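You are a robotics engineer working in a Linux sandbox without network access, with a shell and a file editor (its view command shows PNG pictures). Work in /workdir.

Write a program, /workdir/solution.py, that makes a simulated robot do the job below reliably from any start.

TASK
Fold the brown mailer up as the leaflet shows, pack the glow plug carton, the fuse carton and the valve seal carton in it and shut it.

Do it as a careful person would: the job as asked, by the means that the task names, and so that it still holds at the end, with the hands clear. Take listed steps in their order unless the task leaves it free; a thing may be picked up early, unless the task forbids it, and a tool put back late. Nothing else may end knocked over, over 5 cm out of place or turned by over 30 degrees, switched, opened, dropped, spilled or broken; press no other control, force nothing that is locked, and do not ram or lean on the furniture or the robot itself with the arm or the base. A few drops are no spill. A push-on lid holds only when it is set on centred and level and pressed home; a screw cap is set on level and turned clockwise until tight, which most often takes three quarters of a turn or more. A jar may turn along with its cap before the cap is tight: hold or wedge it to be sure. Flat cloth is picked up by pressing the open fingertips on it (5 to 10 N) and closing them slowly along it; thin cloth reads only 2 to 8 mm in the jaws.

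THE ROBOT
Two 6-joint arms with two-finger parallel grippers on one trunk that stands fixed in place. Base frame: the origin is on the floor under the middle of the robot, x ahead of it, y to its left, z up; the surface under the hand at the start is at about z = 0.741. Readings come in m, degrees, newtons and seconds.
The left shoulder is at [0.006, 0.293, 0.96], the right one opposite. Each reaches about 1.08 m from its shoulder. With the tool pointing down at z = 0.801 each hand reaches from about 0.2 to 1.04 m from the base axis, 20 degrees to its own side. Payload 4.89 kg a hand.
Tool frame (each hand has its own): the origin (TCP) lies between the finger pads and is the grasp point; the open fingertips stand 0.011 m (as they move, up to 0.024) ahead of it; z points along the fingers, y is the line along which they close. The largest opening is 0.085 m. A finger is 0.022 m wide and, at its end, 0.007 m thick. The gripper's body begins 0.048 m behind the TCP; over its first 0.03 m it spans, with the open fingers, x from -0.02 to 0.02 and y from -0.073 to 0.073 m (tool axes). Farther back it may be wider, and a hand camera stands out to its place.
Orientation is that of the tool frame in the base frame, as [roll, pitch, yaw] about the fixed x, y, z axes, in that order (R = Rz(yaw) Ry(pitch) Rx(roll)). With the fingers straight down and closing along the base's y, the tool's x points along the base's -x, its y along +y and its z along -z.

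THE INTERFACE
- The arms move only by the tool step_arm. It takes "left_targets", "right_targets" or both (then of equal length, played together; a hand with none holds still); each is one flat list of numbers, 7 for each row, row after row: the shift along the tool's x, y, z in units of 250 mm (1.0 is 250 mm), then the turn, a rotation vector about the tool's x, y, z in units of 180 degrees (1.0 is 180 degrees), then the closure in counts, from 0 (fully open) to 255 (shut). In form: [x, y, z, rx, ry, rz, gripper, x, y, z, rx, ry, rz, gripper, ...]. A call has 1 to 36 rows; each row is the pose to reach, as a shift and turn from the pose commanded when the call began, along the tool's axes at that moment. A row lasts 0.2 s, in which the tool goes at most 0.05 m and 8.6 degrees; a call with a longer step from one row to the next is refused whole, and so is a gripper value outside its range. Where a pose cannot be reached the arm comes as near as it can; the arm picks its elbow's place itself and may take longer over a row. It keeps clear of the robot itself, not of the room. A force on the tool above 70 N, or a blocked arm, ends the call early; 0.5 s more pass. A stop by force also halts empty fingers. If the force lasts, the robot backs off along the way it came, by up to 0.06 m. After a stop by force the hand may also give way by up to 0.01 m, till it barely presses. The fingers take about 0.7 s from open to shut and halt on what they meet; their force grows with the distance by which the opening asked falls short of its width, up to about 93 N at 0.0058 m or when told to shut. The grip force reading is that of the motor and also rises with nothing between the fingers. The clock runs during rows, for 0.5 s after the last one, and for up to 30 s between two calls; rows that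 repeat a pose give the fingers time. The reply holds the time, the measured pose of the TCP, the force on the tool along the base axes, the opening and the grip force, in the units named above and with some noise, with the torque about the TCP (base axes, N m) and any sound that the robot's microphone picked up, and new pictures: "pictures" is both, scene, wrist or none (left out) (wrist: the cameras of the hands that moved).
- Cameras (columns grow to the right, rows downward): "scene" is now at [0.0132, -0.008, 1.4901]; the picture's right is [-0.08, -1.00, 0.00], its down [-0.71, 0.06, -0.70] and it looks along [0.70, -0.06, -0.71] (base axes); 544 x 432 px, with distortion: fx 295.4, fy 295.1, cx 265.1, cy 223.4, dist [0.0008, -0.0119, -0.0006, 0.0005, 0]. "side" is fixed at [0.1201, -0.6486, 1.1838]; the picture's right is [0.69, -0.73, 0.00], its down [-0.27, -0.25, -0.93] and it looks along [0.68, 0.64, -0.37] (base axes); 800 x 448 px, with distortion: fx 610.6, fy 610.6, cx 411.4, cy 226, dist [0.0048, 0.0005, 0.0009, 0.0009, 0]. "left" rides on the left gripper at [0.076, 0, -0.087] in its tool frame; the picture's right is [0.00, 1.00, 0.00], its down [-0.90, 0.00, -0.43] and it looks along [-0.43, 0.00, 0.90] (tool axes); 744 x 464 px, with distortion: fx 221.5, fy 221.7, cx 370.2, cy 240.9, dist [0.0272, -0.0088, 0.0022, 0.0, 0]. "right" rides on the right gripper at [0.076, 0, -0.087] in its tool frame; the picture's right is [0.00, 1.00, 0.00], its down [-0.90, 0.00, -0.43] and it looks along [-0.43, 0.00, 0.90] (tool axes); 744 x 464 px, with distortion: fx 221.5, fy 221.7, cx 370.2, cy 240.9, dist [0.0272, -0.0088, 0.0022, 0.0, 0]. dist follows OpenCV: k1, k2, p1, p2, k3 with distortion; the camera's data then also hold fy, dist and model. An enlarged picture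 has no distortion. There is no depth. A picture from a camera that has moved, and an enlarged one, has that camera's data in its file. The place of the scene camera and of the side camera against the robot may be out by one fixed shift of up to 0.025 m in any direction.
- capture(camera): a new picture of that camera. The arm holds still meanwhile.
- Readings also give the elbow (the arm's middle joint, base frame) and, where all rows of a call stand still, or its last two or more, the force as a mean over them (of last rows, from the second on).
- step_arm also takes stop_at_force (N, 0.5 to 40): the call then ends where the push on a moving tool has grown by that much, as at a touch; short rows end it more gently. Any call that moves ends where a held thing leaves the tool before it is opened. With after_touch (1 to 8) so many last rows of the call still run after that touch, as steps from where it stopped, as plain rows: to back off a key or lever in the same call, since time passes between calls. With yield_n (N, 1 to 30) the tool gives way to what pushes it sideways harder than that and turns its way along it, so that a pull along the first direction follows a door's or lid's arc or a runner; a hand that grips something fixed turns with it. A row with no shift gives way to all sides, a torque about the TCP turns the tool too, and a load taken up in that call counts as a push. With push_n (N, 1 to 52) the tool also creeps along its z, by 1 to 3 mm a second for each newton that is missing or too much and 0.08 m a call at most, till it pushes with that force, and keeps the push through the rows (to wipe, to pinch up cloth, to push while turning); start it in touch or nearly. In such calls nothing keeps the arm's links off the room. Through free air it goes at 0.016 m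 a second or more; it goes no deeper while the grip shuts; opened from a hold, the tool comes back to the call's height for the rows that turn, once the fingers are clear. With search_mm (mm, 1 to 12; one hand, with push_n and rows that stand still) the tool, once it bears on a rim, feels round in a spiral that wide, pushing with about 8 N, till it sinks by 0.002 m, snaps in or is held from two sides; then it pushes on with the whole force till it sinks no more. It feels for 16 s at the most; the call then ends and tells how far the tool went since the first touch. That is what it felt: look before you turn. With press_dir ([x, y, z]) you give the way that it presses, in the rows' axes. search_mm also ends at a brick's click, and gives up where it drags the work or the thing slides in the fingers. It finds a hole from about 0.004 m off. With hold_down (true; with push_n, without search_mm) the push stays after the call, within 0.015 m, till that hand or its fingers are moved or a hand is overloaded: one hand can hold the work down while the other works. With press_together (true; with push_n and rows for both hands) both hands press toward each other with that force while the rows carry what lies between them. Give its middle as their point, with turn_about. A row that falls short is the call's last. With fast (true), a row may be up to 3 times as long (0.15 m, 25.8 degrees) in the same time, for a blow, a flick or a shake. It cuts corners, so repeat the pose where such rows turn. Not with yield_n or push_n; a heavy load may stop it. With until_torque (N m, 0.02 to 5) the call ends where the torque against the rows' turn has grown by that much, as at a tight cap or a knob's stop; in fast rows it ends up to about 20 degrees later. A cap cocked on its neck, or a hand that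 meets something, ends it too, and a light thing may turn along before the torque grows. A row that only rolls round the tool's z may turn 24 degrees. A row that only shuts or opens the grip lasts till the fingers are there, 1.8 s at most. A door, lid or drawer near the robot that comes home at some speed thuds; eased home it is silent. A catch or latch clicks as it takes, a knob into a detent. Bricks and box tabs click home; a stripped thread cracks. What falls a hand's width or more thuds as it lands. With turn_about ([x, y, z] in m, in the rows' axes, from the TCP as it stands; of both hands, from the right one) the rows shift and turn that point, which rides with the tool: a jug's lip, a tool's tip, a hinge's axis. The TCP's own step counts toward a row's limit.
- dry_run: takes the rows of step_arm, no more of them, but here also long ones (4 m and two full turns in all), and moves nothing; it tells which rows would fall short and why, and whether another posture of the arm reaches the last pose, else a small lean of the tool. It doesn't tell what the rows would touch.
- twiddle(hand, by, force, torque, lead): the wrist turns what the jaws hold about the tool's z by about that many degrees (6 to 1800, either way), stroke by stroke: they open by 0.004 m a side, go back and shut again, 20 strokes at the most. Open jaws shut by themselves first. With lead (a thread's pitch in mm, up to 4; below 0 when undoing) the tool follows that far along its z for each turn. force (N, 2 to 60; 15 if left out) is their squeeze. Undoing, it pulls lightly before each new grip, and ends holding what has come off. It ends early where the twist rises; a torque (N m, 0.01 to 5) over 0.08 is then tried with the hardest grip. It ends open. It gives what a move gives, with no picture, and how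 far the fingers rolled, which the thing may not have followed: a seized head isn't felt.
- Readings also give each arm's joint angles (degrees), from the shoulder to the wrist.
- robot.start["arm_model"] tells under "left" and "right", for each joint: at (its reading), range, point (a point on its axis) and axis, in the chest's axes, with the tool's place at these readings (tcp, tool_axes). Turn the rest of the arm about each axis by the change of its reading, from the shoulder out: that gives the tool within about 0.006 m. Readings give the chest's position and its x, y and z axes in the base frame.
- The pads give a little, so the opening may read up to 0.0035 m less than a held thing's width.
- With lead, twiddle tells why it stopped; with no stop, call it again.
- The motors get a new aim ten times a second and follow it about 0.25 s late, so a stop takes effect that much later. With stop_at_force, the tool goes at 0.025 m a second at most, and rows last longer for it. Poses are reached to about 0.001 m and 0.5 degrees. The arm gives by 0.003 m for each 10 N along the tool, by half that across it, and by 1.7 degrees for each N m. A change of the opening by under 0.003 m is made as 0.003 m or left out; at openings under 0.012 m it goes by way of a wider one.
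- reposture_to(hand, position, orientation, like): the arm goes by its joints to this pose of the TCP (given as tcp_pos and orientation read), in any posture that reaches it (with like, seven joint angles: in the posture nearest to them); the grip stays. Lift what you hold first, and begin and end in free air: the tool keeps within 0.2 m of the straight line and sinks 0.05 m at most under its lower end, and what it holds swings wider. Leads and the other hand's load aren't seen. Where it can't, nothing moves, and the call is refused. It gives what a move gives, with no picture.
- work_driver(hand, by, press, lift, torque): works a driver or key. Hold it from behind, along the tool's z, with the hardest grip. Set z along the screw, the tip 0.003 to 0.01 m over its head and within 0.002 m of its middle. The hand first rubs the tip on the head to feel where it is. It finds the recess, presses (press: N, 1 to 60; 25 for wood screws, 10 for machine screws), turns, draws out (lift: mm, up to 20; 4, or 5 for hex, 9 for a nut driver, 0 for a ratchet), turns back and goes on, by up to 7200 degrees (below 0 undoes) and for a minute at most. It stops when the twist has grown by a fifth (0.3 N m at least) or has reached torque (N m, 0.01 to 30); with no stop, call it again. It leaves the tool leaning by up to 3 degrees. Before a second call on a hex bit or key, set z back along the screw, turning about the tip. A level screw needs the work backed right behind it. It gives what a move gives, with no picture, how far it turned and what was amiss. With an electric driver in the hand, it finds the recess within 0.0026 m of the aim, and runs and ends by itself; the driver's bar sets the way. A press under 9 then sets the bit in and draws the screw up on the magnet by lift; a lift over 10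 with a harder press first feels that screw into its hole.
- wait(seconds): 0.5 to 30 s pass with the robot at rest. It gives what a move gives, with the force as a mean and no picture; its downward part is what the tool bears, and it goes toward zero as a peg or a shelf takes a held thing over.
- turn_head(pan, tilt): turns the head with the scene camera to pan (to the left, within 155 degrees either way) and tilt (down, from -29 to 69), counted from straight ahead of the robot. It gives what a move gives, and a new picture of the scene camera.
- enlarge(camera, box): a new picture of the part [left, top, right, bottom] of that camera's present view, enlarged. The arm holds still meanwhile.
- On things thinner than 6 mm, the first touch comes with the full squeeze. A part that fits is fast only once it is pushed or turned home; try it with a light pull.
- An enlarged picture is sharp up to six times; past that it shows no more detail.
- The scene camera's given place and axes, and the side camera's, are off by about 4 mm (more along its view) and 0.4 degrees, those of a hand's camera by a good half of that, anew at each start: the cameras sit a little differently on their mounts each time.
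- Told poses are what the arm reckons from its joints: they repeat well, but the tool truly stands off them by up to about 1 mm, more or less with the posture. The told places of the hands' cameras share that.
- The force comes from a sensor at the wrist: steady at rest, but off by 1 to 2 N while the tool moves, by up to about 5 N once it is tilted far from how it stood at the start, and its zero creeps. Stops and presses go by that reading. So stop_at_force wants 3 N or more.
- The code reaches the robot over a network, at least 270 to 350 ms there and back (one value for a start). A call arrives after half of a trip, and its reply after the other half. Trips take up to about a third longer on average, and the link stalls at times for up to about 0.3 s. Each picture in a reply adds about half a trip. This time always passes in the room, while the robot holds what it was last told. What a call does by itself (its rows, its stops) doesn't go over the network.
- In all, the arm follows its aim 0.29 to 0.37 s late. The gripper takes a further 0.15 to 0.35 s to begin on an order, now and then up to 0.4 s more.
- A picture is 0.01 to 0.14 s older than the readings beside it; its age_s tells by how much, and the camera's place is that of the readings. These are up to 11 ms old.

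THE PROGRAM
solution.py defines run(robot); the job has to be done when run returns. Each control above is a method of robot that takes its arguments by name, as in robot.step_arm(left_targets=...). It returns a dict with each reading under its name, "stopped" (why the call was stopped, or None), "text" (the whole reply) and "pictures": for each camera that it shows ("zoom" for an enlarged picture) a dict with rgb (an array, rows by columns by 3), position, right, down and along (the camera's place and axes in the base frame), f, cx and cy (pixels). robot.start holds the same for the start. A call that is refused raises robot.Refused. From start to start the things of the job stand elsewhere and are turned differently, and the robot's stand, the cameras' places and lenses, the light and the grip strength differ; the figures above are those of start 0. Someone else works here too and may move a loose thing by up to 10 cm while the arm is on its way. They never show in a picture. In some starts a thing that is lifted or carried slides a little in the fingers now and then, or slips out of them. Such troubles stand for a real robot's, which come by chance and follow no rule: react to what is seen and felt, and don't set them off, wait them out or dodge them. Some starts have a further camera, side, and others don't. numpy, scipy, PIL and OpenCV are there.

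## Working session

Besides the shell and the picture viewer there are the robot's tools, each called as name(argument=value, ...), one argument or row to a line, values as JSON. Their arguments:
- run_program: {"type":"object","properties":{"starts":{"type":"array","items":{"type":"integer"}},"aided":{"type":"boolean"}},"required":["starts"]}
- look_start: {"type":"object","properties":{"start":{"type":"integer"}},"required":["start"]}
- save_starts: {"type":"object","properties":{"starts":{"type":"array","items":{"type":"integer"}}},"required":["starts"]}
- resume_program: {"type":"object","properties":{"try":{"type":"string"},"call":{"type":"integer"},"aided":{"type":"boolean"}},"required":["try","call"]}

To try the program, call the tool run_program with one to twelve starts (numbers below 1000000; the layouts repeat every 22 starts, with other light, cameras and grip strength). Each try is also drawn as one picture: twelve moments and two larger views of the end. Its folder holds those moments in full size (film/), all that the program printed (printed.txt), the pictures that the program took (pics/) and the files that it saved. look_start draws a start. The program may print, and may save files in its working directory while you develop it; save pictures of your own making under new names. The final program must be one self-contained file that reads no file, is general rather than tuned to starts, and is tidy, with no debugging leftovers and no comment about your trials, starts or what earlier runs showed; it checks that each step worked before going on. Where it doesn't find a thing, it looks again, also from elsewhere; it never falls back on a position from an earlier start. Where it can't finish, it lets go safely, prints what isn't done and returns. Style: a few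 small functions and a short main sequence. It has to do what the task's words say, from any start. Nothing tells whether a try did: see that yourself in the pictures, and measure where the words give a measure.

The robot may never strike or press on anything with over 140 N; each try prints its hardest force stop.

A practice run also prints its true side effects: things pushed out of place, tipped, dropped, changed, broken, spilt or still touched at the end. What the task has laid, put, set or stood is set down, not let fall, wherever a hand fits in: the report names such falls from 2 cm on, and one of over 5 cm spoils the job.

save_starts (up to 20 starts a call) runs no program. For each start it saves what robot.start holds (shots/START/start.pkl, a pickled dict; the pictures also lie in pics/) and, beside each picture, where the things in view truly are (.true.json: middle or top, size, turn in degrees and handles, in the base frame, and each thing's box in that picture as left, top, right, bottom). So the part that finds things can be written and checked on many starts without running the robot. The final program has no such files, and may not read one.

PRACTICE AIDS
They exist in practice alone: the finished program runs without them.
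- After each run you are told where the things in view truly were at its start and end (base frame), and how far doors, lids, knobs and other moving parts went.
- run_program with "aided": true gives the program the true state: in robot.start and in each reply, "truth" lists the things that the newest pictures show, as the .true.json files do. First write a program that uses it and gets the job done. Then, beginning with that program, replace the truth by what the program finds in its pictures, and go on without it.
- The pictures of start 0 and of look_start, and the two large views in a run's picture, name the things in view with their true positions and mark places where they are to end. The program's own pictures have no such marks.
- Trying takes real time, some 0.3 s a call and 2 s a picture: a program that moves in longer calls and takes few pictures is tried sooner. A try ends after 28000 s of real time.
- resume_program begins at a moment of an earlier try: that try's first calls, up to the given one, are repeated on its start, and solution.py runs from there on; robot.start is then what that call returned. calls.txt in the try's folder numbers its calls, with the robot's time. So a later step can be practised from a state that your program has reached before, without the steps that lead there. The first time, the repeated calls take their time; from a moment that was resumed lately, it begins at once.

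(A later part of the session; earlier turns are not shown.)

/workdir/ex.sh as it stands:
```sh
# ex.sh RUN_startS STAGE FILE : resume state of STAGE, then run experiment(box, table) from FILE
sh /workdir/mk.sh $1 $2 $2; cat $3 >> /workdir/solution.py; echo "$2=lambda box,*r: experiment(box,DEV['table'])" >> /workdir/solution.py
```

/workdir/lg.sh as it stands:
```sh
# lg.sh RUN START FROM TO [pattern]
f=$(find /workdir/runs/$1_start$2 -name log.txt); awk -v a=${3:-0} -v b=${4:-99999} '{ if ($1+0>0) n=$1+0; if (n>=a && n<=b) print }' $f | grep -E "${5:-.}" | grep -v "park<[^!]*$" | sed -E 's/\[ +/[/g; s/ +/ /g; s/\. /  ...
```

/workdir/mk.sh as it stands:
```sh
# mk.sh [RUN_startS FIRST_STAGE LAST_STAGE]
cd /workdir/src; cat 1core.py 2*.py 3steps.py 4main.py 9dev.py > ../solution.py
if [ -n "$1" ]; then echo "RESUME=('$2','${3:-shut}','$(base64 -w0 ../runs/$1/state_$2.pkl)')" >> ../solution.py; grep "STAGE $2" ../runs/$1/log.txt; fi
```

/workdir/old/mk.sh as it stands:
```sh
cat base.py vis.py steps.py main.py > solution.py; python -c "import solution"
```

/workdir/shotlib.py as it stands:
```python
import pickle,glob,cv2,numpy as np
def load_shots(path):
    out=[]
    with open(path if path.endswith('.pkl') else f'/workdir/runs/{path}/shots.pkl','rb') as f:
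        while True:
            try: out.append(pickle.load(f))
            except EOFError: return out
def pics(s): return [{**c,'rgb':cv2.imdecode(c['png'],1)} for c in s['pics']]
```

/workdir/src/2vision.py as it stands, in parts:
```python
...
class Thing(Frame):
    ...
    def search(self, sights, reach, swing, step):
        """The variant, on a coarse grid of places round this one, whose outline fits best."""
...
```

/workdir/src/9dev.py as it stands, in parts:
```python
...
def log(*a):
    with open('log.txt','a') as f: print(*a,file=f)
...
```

```bash
cd /workdir; sed -i "s/experiment(box,DEV\['table'\])/experiment(box)/" ex.sh; echo 136; n=$(grep -n "LOOK" runs/061_start136/log.txt | grep -E "q0\.[012]" | head -1 | cut -d: -f2 | cut -d' ' -f1); sh lg.sh 061 136 $((n-14)) $((n+1)) . 150; echo 139; sh lg.sh 061 139 0 999 "carton valve|STAGE|draw_nearer|set_down" 150; echo 146;  sh lg.sh 061 146 0 999 "STAGE pack|carton fuse|draw_nearer|set_down" 130 | tail -12
```

```text
136
198 LOOK crease_side<prepare_side q0.38 moved [0.4 1.6] 0.8 err [-0.2 -0.5 -0.1] l=-3/4 row=41/nan
199 416s release<prepare_side | l [-40.1 8.5 24.1] F[1 0 1] w30.1 g0
203 LOOK prepare_side<prepare_sides q0.48 moved [-1 1.4] -0.4 err [-0.2 1 -0.2] l=3/2
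204 426s shove<prepare_sides | l [1.2 12.8 28.3] F[1 2 2] w60.5 g0
205 428s shove<prepare_sides | l [1.3 43 7.8] F[1 2 1] w60.5 g0
206 430s slide<shove | l [0.6 42.3 8.1] F[1 1 2] w60.5 g0
207 432s shove<prepare_sides | l [1.1 -1.5 148.2] F[1 2 2] w60.5 g0
211 LOOK shove<prepare_sides q0.19 moved [1.6 83 ] -0.6 err [-0.2 85.7 -0.5] bw=64/-79
139
25 ==== STAGE clear_way
 carton valve seal [275 92] 9 [50.2 62.8 17.7] q0.58 err [-0.6 -0.3 -0.5 0.2 -0.2 -0.3]
 carton valve seal [274 92] 9 [50.5 62.6 17.1] q0.67 err [0.4 -0.8 -0.4 0.5 -0.4 -0.9]
56 99s carry<set_down | r [323.7 117.3 34.4] F[0 0 0] w50.6 g4
57 102s set_down<aside | r [323.5 117 4.6] F[1 -1 2] w50.6 g4
58 103s set_down<aside | r [323.5 116.6 4.9] F[2 -1 0] w57.9 g0
59 105s set_down<aside | r [334.3 98 86.9] F[0 0 -1] w57.9 g0
 carton valve seal [324 118] 29 [50.1 62.9 17.4] q0.55 err [-1.1 0.2 -0.1 0.1 -0.1 -0.6]
64 ==== STAGE raise_walls
116 ==== STAGE prepare_sides
196 ==== STAGE close_sides
255 ==== STAGE pack
 carton valve seal [333 6] -1 [50.1 62.5 17.4] q0.55 err [-1.2 0.4 -0.9 0.1 -0.5 -0.6]
 carton valve seal [332 6] 0 [50.4 62.8 17.1] q0.65 err [0.1 -0.1 0.1 0.4 -0.2 -0.9]
 carton valve seal [259 -81] -11 [50.2 62.9 17.6] q0.61 err [-0.3 -0.5 -0.4 0.2 -0.1 -0.4]
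 carton valve seal [258 -81] -11 [50.6 62.6 17.1] q0.70 err [0.6 -0.9 -0.2 0.6 -0.4 -0.9]
 carton valve seal area in box 0
 carton valve seal area in box 0
 carton valve seal area in box 0
390 ==== STAGE pack
 carton valve seal area in box 0
 carton valve seal area in box 0
 carton valve seal area in box 0
407 ==== STAGE pack
 carton valve seal area in box 0
 carton valve seal area in box 0
 carton valve seal area in box 0
146
 carton fuse [266 -70] -2 [42.8 66.3 15.8] q0.78 err [2.2 0.8 0 -0.2 0.3 -0.2]
 carton fuse area in box 0
 carton fuse area in box 0
 carton fuse area in box 0
599 ==== STAGE pack
 carton fuse area in box 0
 carton fuse area in box 0
 carton fuse area in box 0
616 ==== STAGE pack
 carton fuse area in box 0
 carton fuse area in box 0
 carton fuse area in box 0
```

```bash
cd /workdir; sh lg.sh 061 139 260 376 . 150 | sed 's/close_gently<take/cg/' | awk '/cg/{n++; if(n>7 && n%12!=0) next} {print}' | head -40; echo 146; sh lg.sh 061 146 380 590 "carton fuse|take" 130 | sed 's/close_gently<take/cg/' | awk '/cg/{n++; if(n>3 && n%16!=0) next} !/cg/{n=0} {print}' | tail -24
```

```text
260 539s take<handle | r [334.7 5.2 59.4] F[0 -1 0] w85.1 g0
 carton valve seal [332 6] 0 [50.4 62.8 17.1] q0.65 err [0.1 -0.1 0.1 0.4 -0.2 -0.9]
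262 542s take<handle | r [333.5 5.5 26.2] F[1 0 1] w70.1 g0
263 544s take<handle | r [333.4 5.7 6.7] F[0 -2 0] w70.1 g0
264 549s take<handle | r [333.6 5.5 5 ] F[1 -1 0] w54.4 g0
265 551s cg | r [333.6 5.5 5.3] F[1 -1 0] w55.7 g0
266 552s cg | r [333.6 5.5 5.3] F[1 -1 0] w55.7 g0
267 554s cg | r [333.6 5.4 5.6] F[1 -1 0] w57.0 g0
268 556s cg | r [333.6 5.6 4.9] F[1 -1 0] w53.8 g0
269 558s cg | r [333.6 5.5 5.4] F[1 -1 0] w56.0 g0
270 560s cg | r [333.6 5.6 4.7] F[1 -1 0] w52.8 g0
271 562s cg | r [333.6 5.5 5.1] F[1 -1 0] w54.7 g0
276 571s cg | r [333.6 5.7 4.4] F[1 -1 0] w50.6 g0
288 594s cg | r [333.6 5.7 4.5] F[1 -1 0] w50.6 g1
300 618s cg | r [333.6 5.7 4.5] F[1 -1 0] w50.6 g0
312 641s cg | r [333.6 5.7 4.5] F[1 -1 0] w50.6 g1
313 642s take<handle | r [333.7 5.8 34.3] F[0 -1 0] w50.6 g1
315 647s look_for_cartons<handle | l [-139.7 -124.2 337.8] F[0 0 0] w85.1 g0 | r [259.3 -148.9 338.3] F[1 -1 0] w85.1 g0 !! heard: thud
318 LOOK look_for_cartons<handle q0.52 moved [0.2 0.2] -0.0 err [-0.2 1.3 -0.1]
 carton valve seal [259 -81] -11 [50.2 62.9 17.6] q0.61 err [-0.3 -0.5 -0.4 0.2 -0.1 -0.4]
 carton fuse [361 209] 1 [46.9 69.9 15.6] q0.63 err [0.1 -0.3 -2.1 0.9 -1.1 0.6]
 carton glow plug [-358 13] -37 [29.8 102 18.1] q0.61 err [1.5 0 0 0.8 0 -0.9]
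319 652s take<handle | r [259.5 -81.3 59.9] F[0 -1 1] w85.1 g0
 carton valve seal [258 -81] -11 [50.6 62.6 17.1] q0.70 err [0.6 -0.9 -0.2 0.6 -0.4 -0.9]
321 655s take<handle | r [258.5 -80.4 27.6] F[0 -1 0] w71.0 g0
322 657s take<handle | r [258.2 -79.9 7.7] F[0 -1 0] w71.0 g0
323 662s take<handle | r [258.3 -80.1 6.2] F[0 -1 1] w55.0 g0
335 685s cg | r [258.4 -79.9 5.4] F[0 -1 1] w50.9 g0
347 708s cg | r [258.4 -79.9 5.4] F[0 -1 0] w50.6 g1
359 730s cg | r [258.4 -80 5.5] F[1 -1 0] w50.6 g0
371 754s cg | r [258.4 -80 5.6] F[1 -1 0] w50.6 g0
372 755s take<handle | r [258.2 -80.2 35.6] F[0 -1 0] w50.6 g0
374 760s look_for_cartons<handle | l [-139.9 -124.3 337.8] F[1 0 0] w85.1 g0 | r [259.1 -149.4 337.9] F[1 -2 0] w85.1 g0 !! heard: thud, thud
146
472 986s take<handle | r [337.4 38.4 7.7] F[-1 -2 1] w63.1 g0
473 990s take<handle | r [337.5 38.3 6.6] F[0 -1 1] w48.4 g0
474 992s cg | r [337.3 38.3 6.9] F[0 -1 1] w50.4 g0
475 994s cg | r [337.5 38.2 6.3] F[0 -1 1] w47.2 g0
476 997s cg | r [337.3 38.2 6.6] F[0 -1 1] w49.1 g0
489 1024s cg | r [337.6 38.3 5.7] F[0 -1 1] w42.4 g2
505 1058s cg | r [337.6 38.3 5.9] F[0 -1 1] w42.4 g1
521 1092s cg | r [337.6 38.3 5.1] F[-1 -1 1] w42.4 g1
522 1094s take<handle | r [337.7 37.9 35.2] F[0 -1 0] w42.4 g1
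 carton fuse [267 -70] -3 [43.9 66.4 16.5] q0.68 err [1 0.7 -0.9 0.9 0.4 0.5]
528 1105s take<handle | r [267.5 -70.3 60.4] F[0 -2 0] w84.8 g0
 carton fuse [266 -70] -2 [42.8 66.3 15.8] q0.78 err [2.2 0.8 0 -0.2 0.3 -0.2]
530 1108s take<handle | r [266.3 -70.4 26.7] F[1 -1 1] w62.9 g0
531 1110s take<handle | r [266.4 -71 7.8] F[0 -2 0] w62.9 g0
532 1114s take<handle | r [266.5 -70.8 6.7] F[0 -1 1] w46.8 g0
533 1116s cg | r [266.5 -70.9 7.1] F[0 -1 1] w48.9 g0
534 1118s cg | r [266.5 -70.8 6.6] F[0 -1 1] w45.6 g0
535 1121s cg | r [266.5 -70.8 6.9] F[0 -1 1] w47.6 g0
548 1148s cg | r [266.5 -70.6 6.2] F[0 -1 1] w42.4 g2
564 1182s cg | r [266.5 -70.7 6.2] F[0 -2 0] w42.4 g2
580 1216s cg | r [266.5 -70.7 6 ] F[-1 -1 0] w42.4 g0
581 1218s take<handle | r [266.5 -71.1 35.3] F[0 -2 0] w42.4 g1
 carton fuse area in box 0
 carton fuse area in box 0
```

```bash
cd /workdir; cat > tmp/sh.py <<'E'
import sys; sys.path.insert(0,'/workdir')
from shotlib import *
# sh.py RUN call[:cam] ...
S=load_shots(sys.argv[1]); ims=[]
for a in sys.argv[2:]:
    c,_,k=a.partition(':'); s=min(S,key=lambda s:abs(s['call']-int(c)))
    for i in k or '0':
        p=pics(s)[int(i)]['rgb']; f=min(400/p.shape[0],600/p.shape[1]); p=cv2.resize(p,None,fx=f,fy=f,interpolation=cv2.INTER_AREA); ims.append(cv2.copyMakeBorder(p,0,402-p.shape[0],0,602-p.shape[1],0))
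ims+=[0*ims[0]]*(-len(ims)%3*(len(ims)>3)); cv2.imwrite('/workdir/tmp/a.png',np.vstack([np.hstack(ims[i:i+3]) for i in range(0,len(ims),3)])[...,::-1])
E
python3 tmp/sh.py 061_start136 203:0 211:01
```

```text
(no output)
```

View /workdir/tmp/a.png

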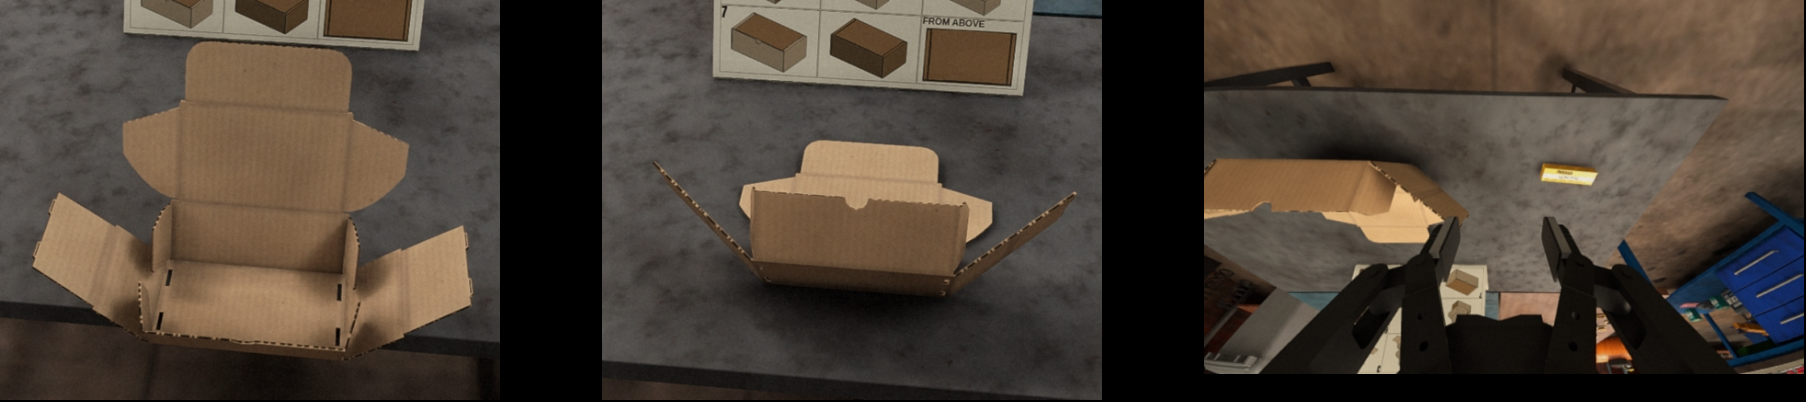

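```bash
cd /workdir; cat > tmp/cg.py <<'E'
import sys,re,glob
for f in sorted(glob.glob(f'/workdir/runs/{sys.argv[1]}/log.txt')):
    seq=[]; W=None
    for l in open(f):
        m=re.search(r'carton (\w+).*?\] -?\d+ \[ *([\d.]+).*err \[ *\S+ +\S+ +\S+ +(\S+)',l)
        if m and not seq: W=m.group(1),float(m.group(2))-float(m.group(3))
        m=re.search(r'w([\d.]+) g(\d+)',l)
        if 'close_gently' in l: seq.append(m.groups())
        elif seq and m and ('take' in l or 'carry' in l): seq.append(('>'+m.group(1),m.group(2)))
        elif seq:
            c=[s for s in seq if s[0][0]!='>']; P=list(zip(c[::2],c[1::2])); k=next(i for i,(a,b) in enumerate(P) if float(b[0])<float(P[-1][1][0])+.2)
            print(f.split('start')[1][:3],W[0],round(W[1]),*[f'{a[0]}>{b[0]}:{b[1]}' for a,b in P[k:k+6]],'|',*[f'{a}:{b}' for a,b in seq if a[0]=='>'][::2]); seq=[]
E
python3 tmp/cg.py '06[01]_*' | cut -c1-150; for s in 135 136 138 139 146; do grep -E "LOOK" runs/061_start$s/log.txt | grep -oE "(bw|fw)=[0-9/-]+" | head -6 | tr '\n' ' '; echo; done
```

```text
133 valve 47 48.6>46.4:3 48.3>46.4:6 | >46.4:6
133 fuse 43 44.8>42.2:4 44.8>42.2:3 44.5>42.2:6 | >42.2:6
133 glow 30 32.3>30.1:5 | >30.1:5
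134 valve 52 53.3>50.8:4 52.9>50.8:6 | >50.8:5
134 fuse 43 45.4>42.8:3 44.6>42.8:4 44.3>42.8:5 | >42.8:6
134 glow 28 29.9>27.7:3 29.2>27.7:6 | >27.7:5
135 valve 52 53.5>51.5:5 | >51.5:5
135 fuse 44 46.9>43.6:0 45.5>43.6:6 | >43.6:5
135 glow 31 32.7>30.4:4 32.3>30.4:6 | >30.4:6
136 valve 50 52.7>49.3:3 51.5>49.3:3 51.2>49.3:4 | >49.3:4
138 fuse 45 47.6>44.7:2 46.8>44.7:4 | >44.7:4
138 valve 49 50.7>48.9:5 | >48.9:5
138 fuse 45 47.3>44.7:3 46.8>44.7:5 | >44.7:6
138 glow 32 33.5>31.7:5 | >31.7:5
139 valve 50 53.1>50.6:1 53.8>50.6:0 52.5>50.6:3 53.1>50.6:1 52.8>50.6:2 51.8>50.6:5 | >50.6:4
139 valve 50 53.1>50.6:0 52.5>50.6:4 53.1>50.6:1 53.1>50.6:1 52.5>50.6:3 52.8>50.6:2 | >50.6:1
139 valve 50 52.8>50.6:2 53.1>50.6:0 53.8>50.6:0 52.5>50.6:3 53.1>50.6:1 53.1>50.6:1 | >50.6:0
146 glow 32 34.4>31.6:0 33.6>31.2:2 33.2>31.2:2 32.1>32.1:0 33.2>31.2:2 34.0>31.6:0 | >31.6:1
146 glow 32 33.6>31.2:1 33.2>31.2:2 34.4>31.6:1 32.3>32.3:0 33.6>31.2:1 33.2>31.2:2 | >31.2:2
146 valve 50 51.7>49.1:2 51.2>49.1:2 51.2>49.1:2 51.7>49.1:2 51.2>49.1:2 50.8>49.1:3 | >49.1:2
146 fuse 43 44.8>42.4:1 44.0>42.4:2 44.0>42.4:2 45.2>42.4:1 44.4>42.4:2 44.0>42.4:2 | >42.4:1
146 fuse 43 44.8>42.4:1 44.4>42.4:2 44.0>42.4:2 45.2>42.4:1 44.4>42.4:2 44.4>42.4:2 | >42.4:1
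148 glow 31 32.9>30.7:4 | >30.7:5
bw=71/73 fw=67/68 fw=59/60 bw=64/64 fw=87/87 
bw=71/72 fw=66/68 fw=53/54 bw=64/64 fw=54/62 fw=59/62 
bw=71/73 fw=67/66 bw=64/65 bw=60/62 fw=88/86 fw=88/90 
bw=71/72 fw=66/65 fw=61/61 bw=62/63 fw=66/89 bw=87/89 
fw=0/0 bw=0/-0 bw=71/70 fw=66/68 fw=59/59 bw=64/64 
```

```bash
cd /workdir && wc src/* && cat src/1core.py
```

```text
  258  1259 10518 src/1core.py
  406  2315 20165 src/2vision.py
  611  3293 25669 src/3steps.py
   78   387  3470 src/4main.py
  105   504  6452 src/9dev.py
 1458  7758 66274 total
"""Fold the brown mailer, pack the three cartons in it and shut it.

Lengths are in millimetres, angles in degrees and forces in newtons. A thing's own axes are
u (to the right), v (away from the robot, toward the mailer's lid) and z (up from the table).
"""
import contextlib
import copy
import re

import cv2
import numpy as np
from scipy.ndimage import maximum_filter1d
from scipy.spatial.distance import cdist
from scipy.spatial.transform import Rotation

HANDS = ("left", "right")
SIDE = {"left": -1, "right": 1}
OTHER = {"left": "right", "right": "left"}
UP = (0, 0, 1)
ARM_BASE = {"left": (60, 420), "right": (60, -420)}
WRIST_REACH = 880
TABLE_HEIGHT = 741


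class Unfinished(Exception):
    """A part of the job could not be done."""


# ---------------------------------------------------------------- geometry

def vec(*values):
    return np.array(values, float)


def unit(vectors):
    return vectors / (np.linalg.norm(vectors, axis=-1, keepdims=True) + 1e-9)


def sin(angle):
    return np.sin(np.radians(angle))


def cos(angle):
    return np.cos(np.radians(angle))


def wrap(angle, period=360):
    return (angle + period / 2) % period - period / 2


def turn(axis, angle):
    return cv2.Rodrigues(np.radians(angle) * vec(*axis))[0]


def aim(lean=0, toward=-90, camera=-90, side=1):
    """Attitude of a tool whose wrist leans toward one azimuth, its camera at another; side=-1 mirrors it."""
    if side < 0:
        toward, camera = 180 - toward, 180 - camera
    return turn((-sin(toward), cos(toward), 0), lean) @ turn(UP, camera) @ np.diag([1.0, -1, -1])


def tip_reach(opening):
    """How far the fingertips stand ahead of the TCP."""
    return np.sqrt(56.7 ** 2 - (opening / 2 - 6.4) ** 2) - 32.3


def tip_radius(attitude, direction=UP):
    """How far a fingertip's corner stands out from its middle in a direction."""
    return np.abs(vec(*direction) @ attitude) @ (11, 6.5, 0)


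def spare_reach(hand, pose):
    wrist = pose[0] - 242 * pose[1][:, 2]
    return WRIST_REACH - np.linalg.norm(wrist[:2] - ARM_BASE[hand])


def subdivide(pose, way, step):
    """Poses along a way, each within one row of the one before."""
    path = []
    for goal in way:
        shift, spin = goal[0] - pose[0], Rotation.from_matrix(pose[1].T @ goal[1]).as_rotvec(degrees=True)
        count = int(np.ceil(max(1, np.linalg.norm(shift) / step, np.linalg.norm(spin) / 8.01)))
        for k in np.arange(1, count + 1) / count:
            path.append((pose[0] + k * shift, pose[1] @ turn(spin, k), pose[2] + k * (goal[2] - pose[2])))
        pose = goal
    return path


# ---------------------------------------------------------------- arms

class Arms:
    """Moves the hands through poses (TCP, attitude, opening) given in the base frame."""

    def __init__(self, robot):
        self.robot, self.reading, self.clicks = robot, robot.start, 0
        self.goal = {hand: (*self.measured(hand), np.clip(self.opening(hand), 0, 85)) for hand in HANDS}
        self.unloaded = dict.fromkeys(HANDS, 0)
        self.cameras = {name: Camera(self, name) for name in ("scene", *HANDS)}

    def measured(self, hand):
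        attitude = Rotation.from_euler("xyz", self.reading[hand + "_orientation"], degrees=True)
        return 1000 * vec(*self.reading[hand + "_tcp_pos"]), attitude.as_matrix()

    def opening(self, hand):
        return 1000 * self.reading[hand + "_gripper_width"]

    def squeeze(self, hand):
        return self.reading[hand + "_grasp_force"]

    def tare(self, hand):
        self.unloaded[hand] = self.reading[hand + "_ft_force"][2]

    def load(self, hand):
        return self.reading[hand + "_ft_force"][2] - self.unloaded[hand]

    def sync(self, hand):
        self.goal[hand] = (*self.measured(hand), self.goal[hand][2])

    def send(self, batch, **options):
        for hand, path in batch.items():
            origin, axes, _ = self.goal[hand]
            rows = [(*(place - origin) @ axes / 250, *Rotation.from_matrix(axes.T @ attitude).as_rotvec() / np.pi,
                     round(255 - 3 * opening)) for place, attitude, opening in path]
            options[hand + "_targets"] = np.ravel(rows).tolist()
        self.reading = self.robot.step_arm(**options)
        self.clicks += self.reading["text"].count("click")
        row = re.search(r"row (\d+)", self.reading["stopped"] or "")
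        done = int(row.group(1)) if row else len(path)
        self.goal.update({hand: path[done - 1] for hand, path in batch.items()})
        return done

    def move(self, ways, step=45, **options):
        """Play the hands' ways together; tells whether a touch (stop_at_force) ended them."""
        paths = {hand: subdivide(self.goal[hand], way, step) for hand, way in ways.items()}
        while any(paths.values()):
            paths = {hand: subdivide(self.goal[hand], path, 48) for hand, path in paths.items() if path}
            count = min(36, max(map(len, paths.values())))
            done = self.send({hand: (path + path[-1:] * count)[:count] for hand, path in paths.items()}, **options)
            paths = {hand: path[done:] for hand, path in paths.items()}
            stopped = self.reading["stopped"]
            for hand in HANDS:
                if stopped:
                    paths[hand] = [self.goal[hand]] + paths.get(hand, [])
                if stopped or f"{hand} hand out of reach" in self.reading["text"]:
                    self.sync(hand)
            if stopped and "left the tool" not in stopped:
                if "stop_at_force" in options:
                    return True
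                raise Unfinished("a hand met something in its way")
        return False

    def jaws(self, hand, opening):
        self.move({hand: [(*self.goal[hand][:2], opening)]})

    def bear(self, force, *hands):
        """Sink or rise until the hands press down with this force."""
        for _ in range(4):
            excess = {hand: self.load(hand) - force for hand in hands}
            ways = {hand: [(self.goal[hand][0] + (0, 0, np.clip(0.3 * extra, -4, 6)), *self.goal[hand][1:])]
                    for hand, extra in excess.items() if abs(extra) > 1 + 0.15 * force}
            self.move(ways, step=2)


class Frame:
    """A thing's place on the table. Its poses are (fingertips, attitude, opening) in its own axes."""

    def __init__(self, arms, origin, yaw, scale=1):
        self.arms, self.origin, self.yaw, self.scale = arms, vec(*origin), yaw, scale

    def at(self, points):
        return self.origin + self.scale * np.asarray(points) @ turn(UP, -self.yaw)

    def local(self, points):
        return (points - self.origin) @ turn(UP, self.yaw) / self.scale

    def pose(self, tip, attitude, opening=0):
        attitude = turn(UP, self.yaw) @ attitude
        return self.at(tip) - attitude[:, 2] * tip_reach(opening), attitude, opening

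    def tip(self, hand):
        place, attitude, opening = self.arms.goal[hand]
        return self.local(place + attitude[:, 2] * tip_reach(opening)), turn(UP, -self.yaw) @ attitude, opening

    def move(self, ways, **options):
        return self.arms.move({hand: [self.pose(*pose) for pose in way] for hand, way in ways.items()}, **options)

    def go(self, hand, *way, **options):
        return self.move({hand: way}, **options)

    def sweep(self, hand, path, start, end, rows, **options):
        """Follow the poses that a function gives from one value to another."""
        self.go(hand, *map(path, np.linspace(start, end, rows + 1)[1:]), **options)

    def shift(self, hand, by, **options):
        return self.go(hand, offset(self.tip(hand), *by), **options)


def offset(pose, *by):
    return (pose[0] + vec(*by), *pose[1:])


# ---------------------------------------------------------------- the blank

def strip(u0, u1, v0, v1):
    return [(u0, v0), (u1, v0), (u1, v1), (u0, v1)]


def die_cut():
    """The panels as name: (parent, a point on the crease, the crease's axis, convex outline)."""
    panels = {
        "floor": (None, (0, 0), (0, 0), strip(-98.3, 98.3, -56.5, 56.5)),
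        "front wall": ("floor", (0, -56.5), (-1, 0), strip(-95, 95, -125.2, -56.5)),
        "back wall": ("floor", (0, 56.5), (1, 0), strip(-95, 95, 56.5, 125.2)),
        "lid": ("back wall", (0, 125.2), (1, 0), strip(-88, 88, 125.2, 235.2)),
        "tuck flap": ("lid", (0, 235.2), (1, 0), [(-83, 235.2), (83, 235.2), (83, 280), (77, 291), (63, 297),
                                                  (-63, 297), (-77, 291), (-83, 280)]),
    }
    ear = vec((94.9, 60), (149, 60), (149, 108.5), (124, 123), (94.9, 124.5))
    wing = [(87.2, 127), (112, 136), (135, 152), (149, 172), (149, 206), (87.2, 226)]
    for hand, side in SIDE.items():
        for name, parent, outline in (("front ear", "front wall", ear * (1, -1)), ("back ear", "back wall", ear),
                                      ("outer wall", "floor", strip(98.3, 167.3, -58.5, 58.5)),
                                      ("wall top", hand + " outer wall", strip(167.3, 174, -54, 54)),
                                      ("inner wall", hand + " wall top", strip(174, 242, -52, 52)),
                                      ("lid wing", "lid", wing)):
            panels[f"{hand} {name}"] = (parent, (side * outline[0][0], 0), (0, -side), vec(*outline) * (side, 1))
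    return panels


PANELS = die_cut()
SIDE_PARTS = "front ear", "back ear", "outer wall", "wall top", "inner wall"
CARD = 3
CORNERS = {name: np.insert(vec(*outline), 2, CARD / 2, axis=1) for name, (*_, outline) in PANELS.items()}
OUTLINE = np.vstack([np.linspace(start, end, int(np.linalg.norm(end - start) / 15) + 2)
                     for corners in CORNERS.values() for start, end in zip(corners, np.roll(corners, 1, axis=0))])


def placed(name, folds):
    """Rotation and shift that take a panel from the flat blank to where these folds put it."""
    parent, point, axis, _ = PANELS[name]
    if parent is None:
        return np.eye(3), np.zeros(3)
    rotation, shift = placed(parent, folds)
    point, fold = vec(*point, CARD / 2), turn((*axis, 0), folds.get(name, 0))
    return rotation @ fold, shift + rotation @ (point - fold @ point)


def on_panel(name, points, folds):
    rotation, shift = placed(name, folds)
    return np.asarray(points) @ rotation.T + shift


def behind(name, spot, folds, attitude, gap=0):
    """Pose of shut fingertips against a spot on a panel's outer face."""
    normal = placed(name, folds)[0][:, 2]
    return on_panel(name, (*spot, -gap - tip_radius(attitude, normal)), folds), attitude
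```

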